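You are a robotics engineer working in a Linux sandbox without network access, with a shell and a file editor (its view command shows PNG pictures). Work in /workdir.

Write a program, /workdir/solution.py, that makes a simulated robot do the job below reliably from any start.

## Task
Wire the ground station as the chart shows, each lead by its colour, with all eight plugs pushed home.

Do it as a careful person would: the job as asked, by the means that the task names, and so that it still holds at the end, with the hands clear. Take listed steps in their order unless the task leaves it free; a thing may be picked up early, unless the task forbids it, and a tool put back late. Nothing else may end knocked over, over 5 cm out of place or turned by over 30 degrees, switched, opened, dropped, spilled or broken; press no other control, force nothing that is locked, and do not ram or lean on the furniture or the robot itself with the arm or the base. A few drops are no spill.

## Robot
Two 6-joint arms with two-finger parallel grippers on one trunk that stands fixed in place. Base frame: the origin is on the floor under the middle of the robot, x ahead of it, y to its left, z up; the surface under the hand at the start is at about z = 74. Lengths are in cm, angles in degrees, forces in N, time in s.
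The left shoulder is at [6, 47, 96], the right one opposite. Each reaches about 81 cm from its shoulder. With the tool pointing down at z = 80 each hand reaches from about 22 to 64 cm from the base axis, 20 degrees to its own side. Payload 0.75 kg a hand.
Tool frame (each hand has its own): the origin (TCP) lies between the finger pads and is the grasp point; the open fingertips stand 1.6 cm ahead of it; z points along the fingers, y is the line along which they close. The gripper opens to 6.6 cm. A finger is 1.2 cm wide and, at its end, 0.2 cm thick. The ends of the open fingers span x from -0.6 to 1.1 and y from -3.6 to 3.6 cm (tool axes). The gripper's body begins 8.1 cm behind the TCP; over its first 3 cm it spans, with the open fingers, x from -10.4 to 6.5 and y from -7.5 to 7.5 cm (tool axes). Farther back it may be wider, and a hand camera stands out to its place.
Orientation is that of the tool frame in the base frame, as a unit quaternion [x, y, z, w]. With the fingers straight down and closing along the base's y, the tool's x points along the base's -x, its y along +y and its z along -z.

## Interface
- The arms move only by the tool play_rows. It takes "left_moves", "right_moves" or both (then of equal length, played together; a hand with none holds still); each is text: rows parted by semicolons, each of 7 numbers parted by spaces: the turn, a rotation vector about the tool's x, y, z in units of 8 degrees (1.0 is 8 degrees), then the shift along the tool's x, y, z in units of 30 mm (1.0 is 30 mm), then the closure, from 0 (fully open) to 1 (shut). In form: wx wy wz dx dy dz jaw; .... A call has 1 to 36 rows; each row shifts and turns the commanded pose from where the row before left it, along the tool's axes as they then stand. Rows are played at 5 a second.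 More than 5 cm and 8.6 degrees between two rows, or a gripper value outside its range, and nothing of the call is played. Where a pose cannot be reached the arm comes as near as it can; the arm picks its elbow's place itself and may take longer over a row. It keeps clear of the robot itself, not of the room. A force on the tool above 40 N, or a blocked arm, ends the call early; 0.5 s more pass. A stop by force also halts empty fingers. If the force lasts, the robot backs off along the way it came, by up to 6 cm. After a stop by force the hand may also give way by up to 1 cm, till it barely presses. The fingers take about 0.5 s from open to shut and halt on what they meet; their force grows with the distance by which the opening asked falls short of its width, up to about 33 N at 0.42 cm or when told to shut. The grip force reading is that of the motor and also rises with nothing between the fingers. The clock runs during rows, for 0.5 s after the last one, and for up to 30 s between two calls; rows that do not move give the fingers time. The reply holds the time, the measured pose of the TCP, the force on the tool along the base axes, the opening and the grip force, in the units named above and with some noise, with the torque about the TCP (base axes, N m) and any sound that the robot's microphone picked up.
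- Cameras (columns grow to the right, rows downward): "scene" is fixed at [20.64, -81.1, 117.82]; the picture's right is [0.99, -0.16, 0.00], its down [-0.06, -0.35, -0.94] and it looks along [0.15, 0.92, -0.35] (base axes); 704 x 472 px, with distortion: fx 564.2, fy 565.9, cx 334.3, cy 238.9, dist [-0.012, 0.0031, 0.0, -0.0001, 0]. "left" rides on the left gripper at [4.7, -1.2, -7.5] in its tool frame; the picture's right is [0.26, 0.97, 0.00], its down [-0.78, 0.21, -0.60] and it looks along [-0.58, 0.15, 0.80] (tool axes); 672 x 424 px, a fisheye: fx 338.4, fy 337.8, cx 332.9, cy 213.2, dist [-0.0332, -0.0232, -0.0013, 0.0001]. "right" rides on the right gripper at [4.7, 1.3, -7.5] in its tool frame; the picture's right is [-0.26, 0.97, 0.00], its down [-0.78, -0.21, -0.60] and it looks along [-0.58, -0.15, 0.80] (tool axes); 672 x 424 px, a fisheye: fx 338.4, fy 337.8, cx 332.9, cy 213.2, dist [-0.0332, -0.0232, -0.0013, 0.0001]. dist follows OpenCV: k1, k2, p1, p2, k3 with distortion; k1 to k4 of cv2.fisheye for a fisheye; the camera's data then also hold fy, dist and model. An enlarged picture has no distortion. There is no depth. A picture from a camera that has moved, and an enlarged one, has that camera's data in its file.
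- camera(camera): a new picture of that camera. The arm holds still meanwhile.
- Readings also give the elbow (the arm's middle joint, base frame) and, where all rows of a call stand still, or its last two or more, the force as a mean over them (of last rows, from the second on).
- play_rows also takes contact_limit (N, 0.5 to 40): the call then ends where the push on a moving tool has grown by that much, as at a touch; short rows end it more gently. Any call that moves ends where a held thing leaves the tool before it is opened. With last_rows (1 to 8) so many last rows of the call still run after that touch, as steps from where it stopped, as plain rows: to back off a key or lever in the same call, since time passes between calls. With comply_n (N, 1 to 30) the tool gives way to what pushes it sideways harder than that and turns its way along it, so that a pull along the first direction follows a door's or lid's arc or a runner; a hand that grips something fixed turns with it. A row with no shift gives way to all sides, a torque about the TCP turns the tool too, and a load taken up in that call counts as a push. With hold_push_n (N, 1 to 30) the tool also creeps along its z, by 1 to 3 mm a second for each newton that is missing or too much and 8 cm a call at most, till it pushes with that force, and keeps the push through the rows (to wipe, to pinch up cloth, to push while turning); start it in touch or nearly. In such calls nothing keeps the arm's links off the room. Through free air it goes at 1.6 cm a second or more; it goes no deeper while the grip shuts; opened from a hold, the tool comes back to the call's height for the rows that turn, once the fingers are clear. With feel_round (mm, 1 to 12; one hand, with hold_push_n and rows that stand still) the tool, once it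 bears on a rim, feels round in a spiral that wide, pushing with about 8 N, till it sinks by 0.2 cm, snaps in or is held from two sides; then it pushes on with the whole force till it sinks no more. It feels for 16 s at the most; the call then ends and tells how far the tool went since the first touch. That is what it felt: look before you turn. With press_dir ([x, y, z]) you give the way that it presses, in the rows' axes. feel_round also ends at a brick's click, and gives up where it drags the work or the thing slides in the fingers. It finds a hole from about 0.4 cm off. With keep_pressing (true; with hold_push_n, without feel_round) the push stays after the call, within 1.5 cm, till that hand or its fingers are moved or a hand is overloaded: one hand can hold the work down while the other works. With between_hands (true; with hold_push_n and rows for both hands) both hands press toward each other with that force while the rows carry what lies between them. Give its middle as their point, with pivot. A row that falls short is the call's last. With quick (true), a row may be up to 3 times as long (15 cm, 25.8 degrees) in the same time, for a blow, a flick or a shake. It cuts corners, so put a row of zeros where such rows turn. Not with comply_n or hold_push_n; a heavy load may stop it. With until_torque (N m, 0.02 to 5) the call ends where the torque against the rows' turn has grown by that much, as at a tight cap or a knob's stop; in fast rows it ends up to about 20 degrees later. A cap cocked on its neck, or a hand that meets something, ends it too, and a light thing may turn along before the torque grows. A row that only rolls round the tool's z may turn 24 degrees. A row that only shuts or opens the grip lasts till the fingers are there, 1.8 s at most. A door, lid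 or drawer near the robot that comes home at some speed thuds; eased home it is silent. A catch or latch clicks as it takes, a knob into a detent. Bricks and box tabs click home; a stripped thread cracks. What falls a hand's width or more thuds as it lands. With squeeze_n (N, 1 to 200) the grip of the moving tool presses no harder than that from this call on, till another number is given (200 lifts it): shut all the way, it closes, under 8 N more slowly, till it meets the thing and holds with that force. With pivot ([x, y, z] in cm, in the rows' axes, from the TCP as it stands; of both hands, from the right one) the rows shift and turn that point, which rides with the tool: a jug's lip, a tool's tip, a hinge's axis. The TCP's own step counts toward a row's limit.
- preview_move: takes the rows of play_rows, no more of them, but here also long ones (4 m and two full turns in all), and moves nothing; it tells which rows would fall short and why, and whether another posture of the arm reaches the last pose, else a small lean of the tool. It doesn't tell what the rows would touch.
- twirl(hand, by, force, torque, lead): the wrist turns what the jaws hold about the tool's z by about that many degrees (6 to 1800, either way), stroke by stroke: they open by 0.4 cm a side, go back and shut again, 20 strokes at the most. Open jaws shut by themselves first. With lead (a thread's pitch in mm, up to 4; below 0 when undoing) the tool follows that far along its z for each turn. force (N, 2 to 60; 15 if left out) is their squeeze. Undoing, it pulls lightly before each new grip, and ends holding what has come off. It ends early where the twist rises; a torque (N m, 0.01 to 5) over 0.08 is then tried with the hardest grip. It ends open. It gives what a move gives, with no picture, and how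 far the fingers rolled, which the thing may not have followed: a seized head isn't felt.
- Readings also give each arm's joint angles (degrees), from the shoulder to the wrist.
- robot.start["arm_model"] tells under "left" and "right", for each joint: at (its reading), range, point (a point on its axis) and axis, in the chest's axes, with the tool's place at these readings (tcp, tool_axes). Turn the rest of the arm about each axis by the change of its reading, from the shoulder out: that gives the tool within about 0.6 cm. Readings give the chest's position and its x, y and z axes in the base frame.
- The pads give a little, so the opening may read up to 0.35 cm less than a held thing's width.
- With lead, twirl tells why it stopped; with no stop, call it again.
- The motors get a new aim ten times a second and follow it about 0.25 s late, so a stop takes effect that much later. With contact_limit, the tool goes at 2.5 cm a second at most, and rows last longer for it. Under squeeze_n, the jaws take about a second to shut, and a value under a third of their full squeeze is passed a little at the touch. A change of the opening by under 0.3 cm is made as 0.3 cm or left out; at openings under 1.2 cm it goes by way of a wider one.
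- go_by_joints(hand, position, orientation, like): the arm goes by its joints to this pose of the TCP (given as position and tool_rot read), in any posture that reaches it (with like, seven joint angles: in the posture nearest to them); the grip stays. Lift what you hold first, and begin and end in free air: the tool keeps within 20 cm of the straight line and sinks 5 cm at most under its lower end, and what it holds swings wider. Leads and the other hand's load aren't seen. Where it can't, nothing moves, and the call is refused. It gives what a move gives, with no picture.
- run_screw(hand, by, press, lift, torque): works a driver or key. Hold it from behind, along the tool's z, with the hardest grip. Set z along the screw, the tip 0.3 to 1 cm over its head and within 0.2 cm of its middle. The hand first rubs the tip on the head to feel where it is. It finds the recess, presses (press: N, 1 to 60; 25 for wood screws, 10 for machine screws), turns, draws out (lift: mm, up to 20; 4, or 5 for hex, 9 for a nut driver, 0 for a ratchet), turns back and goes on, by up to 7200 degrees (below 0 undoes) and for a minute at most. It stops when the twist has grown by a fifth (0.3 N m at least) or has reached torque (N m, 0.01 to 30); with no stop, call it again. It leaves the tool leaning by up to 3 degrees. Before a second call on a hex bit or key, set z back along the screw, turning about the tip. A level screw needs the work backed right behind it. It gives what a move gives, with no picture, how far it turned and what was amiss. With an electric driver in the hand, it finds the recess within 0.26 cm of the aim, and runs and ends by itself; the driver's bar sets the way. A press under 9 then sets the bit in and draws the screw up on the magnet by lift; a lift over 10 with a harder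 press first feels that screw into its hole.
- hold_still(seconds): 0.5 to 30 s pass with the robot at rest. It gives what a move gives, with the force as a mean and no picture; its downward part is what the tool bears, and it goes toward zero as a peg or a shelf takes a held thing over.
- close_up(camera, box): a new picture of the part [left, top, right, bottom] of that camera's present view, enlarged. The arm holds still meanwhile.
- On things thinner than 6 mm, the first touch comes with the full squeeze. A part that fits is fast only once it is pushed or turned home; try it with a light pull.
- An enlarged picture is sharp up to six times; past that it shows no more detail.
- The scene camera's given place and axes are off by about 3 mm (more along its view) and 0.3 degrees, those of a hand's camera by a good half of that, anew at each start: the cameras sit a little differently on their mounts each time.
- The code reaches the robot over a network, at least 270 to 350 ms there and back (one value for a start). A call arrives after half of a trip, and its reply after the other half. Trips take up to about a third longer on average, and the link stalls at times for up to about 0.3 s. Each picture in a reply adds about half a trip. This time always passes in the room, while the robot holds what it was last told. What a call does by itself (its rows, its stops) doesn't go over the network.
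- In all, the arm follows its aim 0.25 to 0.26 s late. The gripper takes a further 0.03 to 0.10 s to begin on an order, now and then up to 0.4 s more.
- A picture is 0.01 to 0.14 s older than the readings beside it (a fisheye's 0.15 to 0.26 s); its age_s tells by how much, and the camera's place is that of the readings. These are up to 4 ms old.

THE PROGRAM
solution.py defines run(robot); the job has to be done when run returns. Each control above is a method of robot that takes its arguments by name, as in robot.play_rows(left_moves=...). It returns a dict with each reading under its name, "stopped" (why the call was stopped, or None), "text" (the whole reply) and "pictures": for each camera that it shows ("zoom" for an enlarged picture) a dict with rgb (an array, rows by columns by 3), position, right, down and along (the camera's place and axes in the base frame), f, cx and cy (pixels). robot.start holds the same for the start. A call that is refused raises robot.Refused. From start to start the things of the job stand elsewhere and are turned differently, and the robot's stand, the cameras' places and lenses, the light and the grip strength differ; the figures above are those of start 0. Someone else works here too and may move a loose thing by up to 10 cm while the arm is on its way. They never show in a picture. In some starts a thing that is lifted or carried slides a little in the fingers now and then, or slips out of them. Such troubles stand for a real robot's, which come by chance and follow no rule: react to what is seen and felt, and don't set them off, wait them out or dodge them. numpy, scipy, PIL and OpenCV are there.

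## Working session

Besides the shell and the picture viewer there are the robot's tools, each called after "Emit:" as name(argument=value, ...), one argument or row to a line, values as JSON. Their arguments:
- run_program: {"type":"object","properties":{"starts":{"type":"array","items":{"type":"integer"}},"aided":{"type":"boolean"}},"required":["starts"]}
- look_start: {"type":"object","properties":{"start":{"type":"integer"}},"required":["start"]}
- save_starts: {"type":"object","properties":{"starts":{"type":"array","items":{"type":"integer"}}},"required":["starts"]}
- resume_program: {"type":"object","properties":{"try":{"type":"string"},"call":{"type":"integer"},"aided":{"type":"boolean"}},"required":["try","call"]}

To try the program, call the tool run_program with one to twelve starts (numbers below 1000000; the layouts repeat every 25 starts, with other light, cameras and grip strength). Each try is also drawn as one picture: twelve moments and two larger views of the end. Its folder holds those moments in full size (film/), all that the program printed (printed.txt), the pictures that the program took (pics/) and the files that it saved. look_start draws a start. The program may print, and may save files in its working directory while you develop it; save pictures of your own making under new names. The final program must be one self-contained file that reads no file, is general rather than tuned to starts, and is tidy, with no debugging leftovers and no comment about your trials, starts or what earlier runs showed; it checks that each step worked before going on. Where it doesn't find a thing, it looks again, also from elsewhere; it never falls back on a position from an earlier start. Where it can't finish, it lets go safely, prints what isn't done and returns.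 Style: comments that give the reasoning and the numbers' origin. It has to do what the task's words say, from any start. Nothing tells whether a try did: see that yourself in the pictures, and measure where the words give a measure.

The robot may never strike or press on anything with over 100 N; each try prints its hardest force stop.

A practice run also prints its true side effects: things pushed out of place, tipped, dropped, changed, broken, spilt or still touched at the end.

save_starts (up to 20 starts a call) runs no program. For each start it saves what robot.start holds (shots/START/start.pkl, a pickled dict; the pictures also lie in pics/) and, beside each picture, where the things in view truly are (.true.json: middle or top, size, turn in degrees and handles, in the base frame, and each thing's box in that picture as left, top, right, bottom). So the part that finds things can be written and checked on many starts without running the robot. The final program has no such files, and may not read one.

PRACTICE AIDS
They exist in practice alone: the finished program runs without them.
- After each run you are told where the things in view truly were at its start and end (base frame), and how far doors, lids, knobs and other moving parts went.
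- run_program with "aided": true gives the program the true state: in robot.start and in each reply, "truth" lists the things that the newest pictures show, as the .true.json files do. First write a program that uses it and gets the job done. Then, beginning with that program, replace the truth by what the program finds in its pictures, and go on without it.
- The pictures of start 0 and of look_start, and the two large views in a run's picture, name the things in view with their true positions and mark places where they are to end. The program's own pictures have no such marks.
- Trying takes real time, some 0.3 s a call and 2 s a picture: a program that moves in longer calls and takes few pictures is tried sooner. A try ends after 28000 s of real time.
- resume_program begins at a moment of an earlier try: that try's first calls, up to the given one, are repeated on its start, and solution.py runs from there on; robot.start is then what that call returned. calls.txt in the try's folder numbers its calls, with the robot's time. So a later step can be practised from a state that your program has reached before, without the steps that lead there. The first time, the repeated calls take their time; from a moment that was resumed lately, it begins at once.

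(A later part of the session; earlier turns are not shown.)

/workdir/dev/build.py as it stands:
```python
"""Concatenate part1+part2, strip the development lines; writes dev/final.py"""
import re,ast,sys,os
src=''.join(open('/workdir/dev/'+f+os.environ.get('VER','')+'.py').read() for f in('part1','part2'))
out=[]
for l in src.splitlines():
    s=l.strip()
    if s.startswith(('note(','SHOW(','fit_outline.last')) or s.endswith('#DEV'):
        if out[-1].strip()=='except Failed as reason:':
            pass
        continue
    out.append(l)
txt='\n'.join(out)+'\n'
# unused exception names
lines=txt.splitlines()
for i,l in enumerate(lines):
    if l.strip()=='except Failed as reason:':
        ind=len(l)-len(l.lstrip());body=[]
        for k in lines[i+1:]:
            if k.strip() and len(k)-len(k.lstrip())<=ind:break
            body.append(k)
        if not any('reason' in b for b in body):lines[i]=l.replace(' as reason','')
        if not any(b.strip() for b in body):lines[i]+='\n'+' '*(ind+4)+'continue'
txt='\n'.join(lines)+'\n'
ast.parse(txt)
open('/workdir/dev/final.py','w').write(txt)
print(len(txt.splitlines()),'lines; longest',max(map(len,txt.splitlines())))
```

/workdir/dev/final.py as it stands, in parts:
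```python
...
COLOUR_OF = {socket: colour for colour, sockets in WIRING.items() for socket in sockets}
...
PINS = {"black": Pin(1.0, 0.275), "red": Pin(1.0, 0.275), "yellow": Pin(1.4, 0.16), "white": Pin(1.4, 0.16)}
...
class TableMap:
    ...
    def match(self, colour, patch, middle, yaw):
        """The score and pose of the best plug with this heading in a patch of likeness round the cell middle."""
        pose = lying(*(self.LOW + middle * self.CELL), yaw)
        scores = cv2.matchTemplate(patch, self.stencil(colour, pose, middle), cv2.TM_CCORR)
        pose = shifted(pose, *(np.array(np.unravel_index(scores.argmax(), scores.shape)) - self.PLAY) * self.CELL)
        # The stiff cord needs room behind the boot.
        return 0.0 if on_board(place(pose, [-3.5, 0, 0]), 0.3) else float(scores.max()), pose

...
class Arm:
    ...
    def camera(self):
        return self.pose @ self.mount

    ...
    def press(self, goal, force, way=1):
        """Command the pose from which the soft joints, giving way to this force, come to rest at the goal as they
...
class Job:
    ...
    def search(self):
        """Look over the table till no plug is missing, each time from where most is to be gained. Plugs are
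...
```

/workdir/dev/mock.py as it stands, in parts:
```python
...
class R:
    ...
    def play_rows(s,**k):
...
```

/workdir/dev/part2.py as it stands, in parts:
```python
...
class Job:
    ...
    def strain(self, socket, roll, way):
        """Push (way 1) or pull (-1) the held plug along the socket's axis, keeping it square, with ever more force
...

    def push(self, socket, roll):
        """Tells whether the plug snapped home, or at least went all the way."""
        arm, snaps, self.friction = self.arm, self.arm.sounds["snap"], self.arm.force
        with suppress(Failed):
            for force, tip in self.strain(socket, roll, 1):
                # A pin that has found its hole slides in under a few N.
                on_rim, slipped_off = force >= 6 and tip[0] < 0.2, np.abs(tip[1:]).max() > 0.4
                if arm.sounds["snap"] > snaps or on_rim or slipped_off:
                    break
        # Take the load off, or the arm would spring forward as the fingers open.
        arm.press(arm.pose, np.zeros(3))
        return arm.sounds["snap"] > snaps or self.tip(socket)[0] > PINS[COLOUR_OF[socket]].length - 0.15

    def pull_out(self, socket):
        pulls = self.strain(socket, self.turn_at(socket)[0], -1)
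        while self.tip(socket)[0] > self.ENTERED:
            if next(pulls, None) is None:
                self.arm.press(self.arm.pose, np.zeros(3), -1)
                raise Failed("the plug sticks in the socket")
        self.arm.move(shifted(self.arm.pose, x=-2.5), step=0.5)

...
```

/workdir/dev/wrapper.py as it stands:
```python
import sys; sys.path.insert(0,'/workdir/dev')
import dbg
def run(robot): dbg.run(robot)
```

```bash
cd /workdir; for d in runs/034_*; do echo -n "$(basename $d): printed $(wc -c < $d/printed.txt); "; done; echo; head -5 runs/034_start1006/calls.txt | cut -c1-200; grep -ci "snap\|thud\|pop" runs/034_start1006/calls.txt; grep -i "stop" runs/034_start1006/calls.txt | cut -c1-200 | head; cat runs/034_start1006/printed.txt | head -5; ls runs/034_start1006/pics | tail -4
python - <<'E'
import glob,cv2,numpy as np
rows=[]
for s in(1002,1006,1010):
    Z=sorted(glob.glob(f'/workdir/runs/034_start{s}/pics/*zoom*.png'),key=lambda p:int(p.split('/')[-1].split('_')[0]))[-8:]
    ims=[cv2.resize(cv2.imread(z),(165,165),interpolation=cv2.INTER_AREA)[::-1,::-1].copy() for z in Z]
    for im,z in zip(ims,Z):cv2.putText(im,f'{s} '+z.split('/')[-1][:3],(2,12),0,0.45,(255,255,255),1)
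    rows.append(np.hstack(ims))
cv2.imwrite('/workdir/pics/c.png',np.vstack(rows))
E
```

```text
034_start1000: printed 0; 034_start1001: printed 0; 034_start1002: printed 0; 034_start1003: printed 0; 034_start1004: printed 0; 034_start1005: printed 0; 034_start1006: printed 0; 034_start1007: printed 0; 034_start1008: printed 0; 034_start1009: printed 0; 034_start1010: printed 0; 034_start1011: printed 0; 
1 3.6 s play_rows
2 6.0 s play_rows
3 6.3 s camera
4 8.9 s play_rows
5 9.2 s camera
0
403_right.json
403_right.png
404_zoom.json
404_zoom.png
```

View /workdir/pics/c.png

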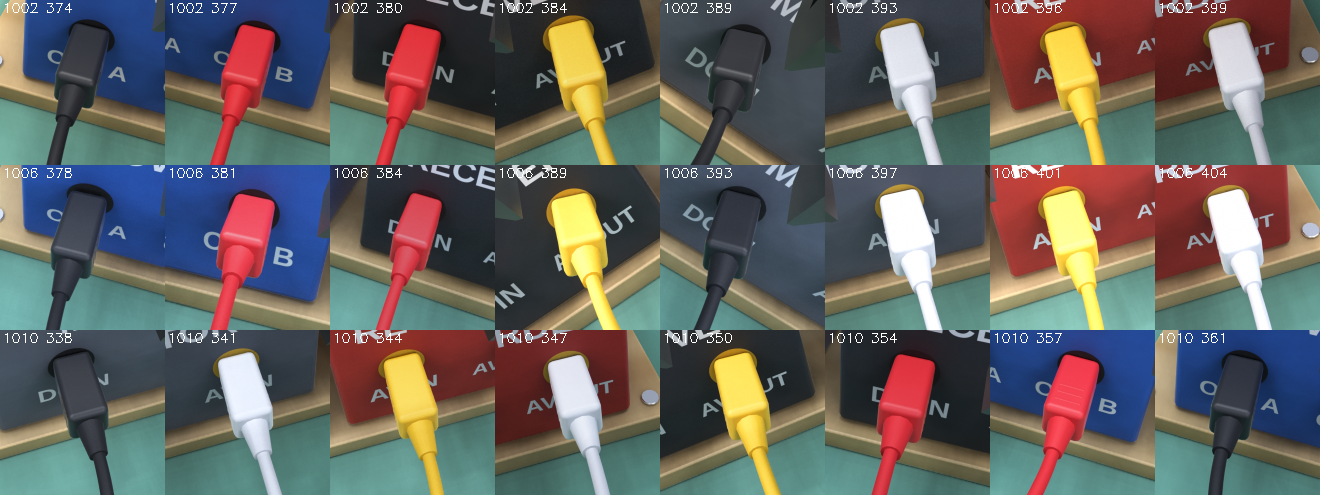

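```bash
cd /workdir; python - <<'E'
import re,glob,numpy as np
tot=0;nosnap=[];gaps=[]
for f in sorted(glob.glob('/workdir/runs/033_*/log.txt')+glob.glob('/workdir/runs/027_*/log.txt')+glob.glob('/workdir/runs/024_*/log.txt')):
    L=open(f).read().splitlines();blocks=[];last={}
    for l in L:
        if '=====' in l:blocks.append([])
        if blocks:blocks[-1].append(l)
    for b in blocks:
        m=re.search(r'(?:left|right) -?\d+ ([A-Z].*)$',b[0])
        if m and any('] push' in l for l in b):last[m.group(1)]=any('snap' in l for l in b)
    tot+=len(last);nosnap+=[(f.split('/')[-2],k) for k,v in last.items() if not v]
    g={}
    for l in L:
        if m:=re.search(r'gap ([A-Z ]+) (-?[\d.]+) ',l):g[m.group(1)]=float(m.group(2))
    gaps+=list(g.values())
print(tot,'last pushes; without snap:',nosnap);print(np.percentile(gaps,[0,5,50,95,99,100]))
E
```

```text
288 last pushes; without snap: []
[-0.13 -0.07  0.01  0.11  0.14  0.15]
```

```bash
cd /workdir; python - <<'E'
import re,glob
out=[]
for f in sorted(glob.glob('/workdir/runs/033_*/log.txt')):
    L=open(f).read().splitlines();snap=None;side=None;push=None
    for i,l in enumerate(L):
        if '=====' in l:side=re.search('left|right',l).group(0)
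        if 'snap' in l:snap=int(re.match(r'\[(\d+)',l).group(1));push=L[i+1]
        if (m:=re.search(r'gap ([A-Z ]+) (-?[\d.]+) ',l)) and snap:out.append((float(m.group(2)),f.split('/')[-2],snap,side,m.group(1),re.sub(' +',' ',push)[:70]));snap=None
for o in sorted(out,reverse=True)[:6]:print(o)
E
cat > solution.py <<'E'
import numpy as np
from scipy.spatial.transform import Rotation
def run(robot):
    r=robot.start
    side='left' if r['left_width']<2 else 'right'
    def show(tag,r):
        T=robot.camera(camera=side).get('truth') or []
        T=T['things'] if isinstance(T,dict) else T
        print(tag,np.round(r[side+'_position'],2),np.round(r[side+'_ft_force'],1),[t['centre'] for t in T if 'plug' in t['name'] and t['centre'][2]>77])
    show('snapped',r)
    for k in range(4):
        d=Rotation.from_quat(r[side+'_tool_rot']).as_matrix().T@[0.25,0,0]/3
        r=robot.play_rows(**{side+'_moves':f'0 0 0 {d[0]:.4f} {d[1]:.4f} {d[2]:.4f} 1;0 0 0 0 0 0 1;0 0 0 0 0 0 1'})
        show(f'more {k} {r["stopped"]}',r)
        if r['stopped']:break
    r=robot.play_rows(**{side+'_moves':'0 0 0 0 0 0 0.6;'*4+'0 0 0 0 0 -0.5 0.6;0 0 0 0 0 -0.5 0.6;0 0 0 0 0 -0.5 0.6'})
    show('free',r)
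E
```

```text
(0.11, '033_start224', 264, 'left', 'POWER OUT A', '[264] push 16 [ 1.07 0.05 -0.01] [-18.2 1.5 -0.7] [-0.2 -0.5 -0.1] [ 1')
(0.08, '033_start342', 45, 'left', 'POWER OUT B', '[45] push 18 [1. 0.1 0.03] [-22.5 6.6 -1.1] [-0. -0.5 0.2] [ 1.8 -3.3 ')
(0.08, '033_start317', 44, 'left', 'POWER OUT B', '[44] push 16 [0.96 0.07 0.08] [-21. 4.7 -3.7] [-0.1 -0.4 -0.3] [ 2.8 -')
(0.07, '033_start221', 310, 'left', 'POWER OUT A', '[310] push 22 [ 1.16 0.08 -0.05] [-22.7 0.3 -1.9] [-0.3 -0.6 -0.1] [ 0')
(0.06, '033_start361', 46, 'left', 'POWER OUT B', '[46] push 16 [ 1.04 0.02 -0.03] [-25. 9.9 -0.1] [-0.2 -0.4 -0.1] [ 2.1')
(0.06, '033_start317', 250, 'left', 'POWER OUT A', '[250] push 18 [1.05 0.14 0.03] [-27.1 8.2 -3.6] [-0. -0.6 -0.3] [ 3.8 ')
```

Emit:
resume_program(
  try="033_start224",
  call=264,
  aided=true,
)

```text
start 224: the program ran to its end; ended at 540 s after 11 calls; force stops 0; side effects: none; picture: runs/035_start224/film.png
truly, at the start (base frame, cm): power lead middle [31.5, 7.1, 74.3]; power plug middle [42.9, 3.7, 74.7], turned -123.0 degrees; power plug middle [39.0, -2.3, 74.7], turned -123.0 degrees; power lead middle [26.5, 10.2, 74.4]; power plug middle [37.3, 16.1, 74.7], turned -76.0 degrees; power plug middle [38.2, 9.0, 74.7], turned -79.0 degrees; video lead middle [33.1, -9.5, 74.3]; video plug middle [45.2, -11.0, 74.7], turned -114.0 degrees; video plug middle [42.3, -17.6, 74.7], turned -114.0 degrees; video lead middle [28.8, -18.9, 74.3]; video plug middle [40.4, -22.9, 74.7], turned -126.0 degrees; video plug middle [36.2, -28.7, 74.7], turned -126.0 degrees; propeller carton middle [42.0, 36.0, 74.9], turned -6.0 degrees; brown pizza-style box right front ear middle [32.6, 46.4, 74.1], turned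 to -0.0 degrees (shut 90.0, open 0.0); brown pizza-style box right side middle [41.8, 46.4, 74.1], turned to 0.0 degrees (shut 90.0, open 0.0); wiring chart middle [77.1, -9.5, 87.3], turned -98.0 degrees
truly, at the end (base frame, cm): power lead middle [36.3, 9.1, 77.0]; power plug middle [45.3, 7.2, 74.7], turned -126.0 degrees; power plug middle [49.3, 11.6, 78.4], turned -89.0 degrees; power lead middle [39.7, 4.2, 76.5]; power plug middle [49.3, 16.4, 78.4], turned -90.0 degrees; power plug middle [49.2, -8.5, 78.4], turned -93.0 degrees; video lead middle [39.1, -11.4, 76.5]; video plug middle [49.5, -0.6, 78.4], turned -90.0 degrees; video plug middle [49.5, -22.2, 78.4], turned -90.0 degrees; video lead middle [38.2, -20.6, 76.2]; video plug middle [49.5, -14.6, 78.4], turned -90.0 degrees; video plug middle [49.5, -27.0, 78.4], turned -90.0 degrees; propeller carton middle [42.0, 36.0, 74.9], turned -6.0 degrees; brown pizza-style box right back ear middle [50.9, 46.5, 74.1], turned to 0.0 degrees (shut 90.0, open 0.0); brown pizza-style box right side middle [41.8, 46.4, 74.1], turned to 0.0 degrees (shut 90.0, open 0.0); brown pizza-style box right lid wing middle [59.7, 47.5, 74.1], turned to 0.0 degrees (shut 90.0, open 0.0)
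truly, parts that move: brown pizza-style box right front ear turns from 90 (shut) to 0 (open) degrees: -0 at the start, -0 to -0 on the way, -0 at the end; brown pizza-style box right side turns from 90 (shut) to 0 (open) degrees: 0 at the start, 0 to 0 on the way, 0 at the end; brown pizza-style box wall top turns from 90 (shut) to 0 (open) degrees: -0 at the start, -0 to -0 on the way, -0 at the end; brown pizza-style box right back ear turns from 90 (shut) to 0 (open) degrees: 0 at the start, 0 to 0 on the way, 0 at the end; brown pizza-style box right lid wing turns from 90 (shut) to 0 (open) degrees: 0 at the start, 0 to 0 on the way, 0 at the end
snapped [48.47 16.   79.53] [-17.8   0.4   0. ] [[49.3, 11.6, 78.4], [49.2, 16.4, 78.5], [49.2, -8.5, 78.4], [49.5, -0.6, 78.4], [49.5, -22.2, 78.4], [49.5, -14.6, 78.4], [49.5, -27.0, 78.4]]
more 0 None [48.47 16.   79.53] [-26.3   7.3   1.5] [[49.3, 11.6, 78.4], [49.2, 16.4, 78.5], [49.2, -8.5, 78.4], [49.5, -0.6, 78.4], [49.5, -22.2, 78.4], [49.5, -14.6, 78.4], [49.5, -27.0, 78.4]]
more 1 None [48.48 16.   79.52] [-28.5   8.8   1.7] [[49.3, 11.6, 78.4], [49.2, 16.4, 78.5], [49.2, -8.5, 78.4], [49.5, -0.6, 78.4], [49.5, -22.2, 78.4], [49.5, -14.6, 78.4], [49.5, -27.0, 78.4]]
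more 2 None [48.53 15.99 79.5 ] [-33.1  12.2   4.6] [[49.3, 11.6, 78.4], [49.3, 16.4, 78.5], [49.2, -8.5, 78.4], [49.5, -0.6, 78.4], [49.5, -22.2, 78.4], [49.5, -14.6, 78.4], [49.5, -27.0, 78.4]]
more 3 None [48.56 16.   79.47] [-35.4  12.8   4.8] [[49.3, 11.6, 78.4], [49.3, 16.4, 78.4], [49.2, -8.5, 78.4], [49.5, -0.6, 78.4], [49.5, -22.2, 78.4], [49.5, -14.6, 78.4], [49.5, -27.0, 78.4]]
free [49.45 17.37 83.16] [ 7.2 -8.8 -7.8] [[49.3, 11.6, 78.4], [49.3, 16.4, 78.4], [49.2, -8.5, 78.4], [49.5, -0.6, 78.4], [49.5, -22.2, 78.4], [49.5, -14.6, 78.4], [49.5, -27.0, 78.4]]
```

```bash
cd /workdir; python - <<'E'
import re,glob,numpy as np
R={'power':[],'video':[]}
for f in sorted(glob.glob('/workdir/runs/033_*/log.txt')+glob.glob('/workdir/runs/024_*/log.txt')):
    L=open(f).read().splitlines()
    for i,l in enumerate(L):
        if '=====' in l:kind='power' if 'red' in l or 'black' in l else 'video'
        if 'snap' in l and '] push' in L[i+1]:
            v=[float(x) for x in re.findall(r'-?\d+\.?\d*',L[i+1])];p=[float(x) for x in re.findall(r'-?\d+\.?\d*',L[i-1])]
            R[kind].append((v[1],np.linalg.norm(v[5:8]),v[2],v[2]-p[2]))
for k,v in R.items():print(k,len(v),'force, reading, tip, last step\n',np.percentile(v,[5,25,50,75,95,100],axis=0).T.round(2))
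s=open('dev/part2.py').read()
a=s.index('    def push(self');b=s.index('    def pull_out(')
s=s[:a]+'''    def push(self, socket, roll):
        """Tells whether the plug snapped home, or at least went all the way."""
        arm, snaps, self.friction, enough = self.arm, self.arm.sounds["snap"], self.arm.force, np.inf
        with suppress(Failed):
            for force, tip in self.strain(socket, roll, 1):
                if arm.sounds["snap"] > snaps:
                    # The snap comes up to 2 mm before the end, and the soft arm goes that far with 6 N more.
                    # A stop by force would now draw the plug out again, so that is kept well away from.
                    enough = min(enough, force + 6 * (np.linalg.norm(arm.force) < 33))
                # A pin that has found its hole slides in under a few N.
                on_rim, slipped_off = force >= 6 and tip[0] < 0.2, np.abs(tip[1:]).max() > 0.4
                if force >= enough or on_rim or slipped_off:
                    break
        # Take the load off, or the arm would spring forward as the fingers open.
        arm.press(arm.pose, np.zeros(3))
        return arm.sounds["snap"] > snaps or self.tip(socket)[0] > PINS[COLOUR_OF[socket]].length - 0.15

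'''+s[b:]
open('dev/part2.py','w').write(s)
E
python dev/mock.py 1 0 2 & python dev/mock.py 3 0.07 2; wait; cp dev/wrapper.py solution.py
```

```text
power 102 force, reading, tip, last step
 [[14.   16.   16.   18.   19.9  24.  ]
 [13.9  18.29 20.85 24.35 30.74 37.89]
 [ 0.92  1.    1.03  1.07  1.15  1.2 ]
 [ 0.26  0.37  0.39  0.41  0.44  0.47]]
video 100 force, reading, tip, last step
 [[14.   16.   16.   18.   22.   24.  ]
 [15.49 18.44 20.49 23.67 28.62 35.55]
 [ 1.41  1.45  1.48  1.51  1.55  1.59]
 [ 0.31  0.38  0.39  0.42  0.44  0.48]]
[244] ===== black [-6.94 21.55] left 15 POWER OUT A
[295] END 8
[328] ===== black [-11.  27.] left 25 MONITOR DC IN
[380] END 8
```

```bash
cd /workdir; python dev/build.py; cp dev/final.py solution.py; cp dev/final.py dev/final_v12.py; cp dev/part1.py dev/part1_v12.py; cp dev/part2.py dev/part2_v12.py; md5sum solution.py
```

```text
1783 lines; longest 120
7e45f24c56c866f5840eeaeadcfd97a3  solution.py
```

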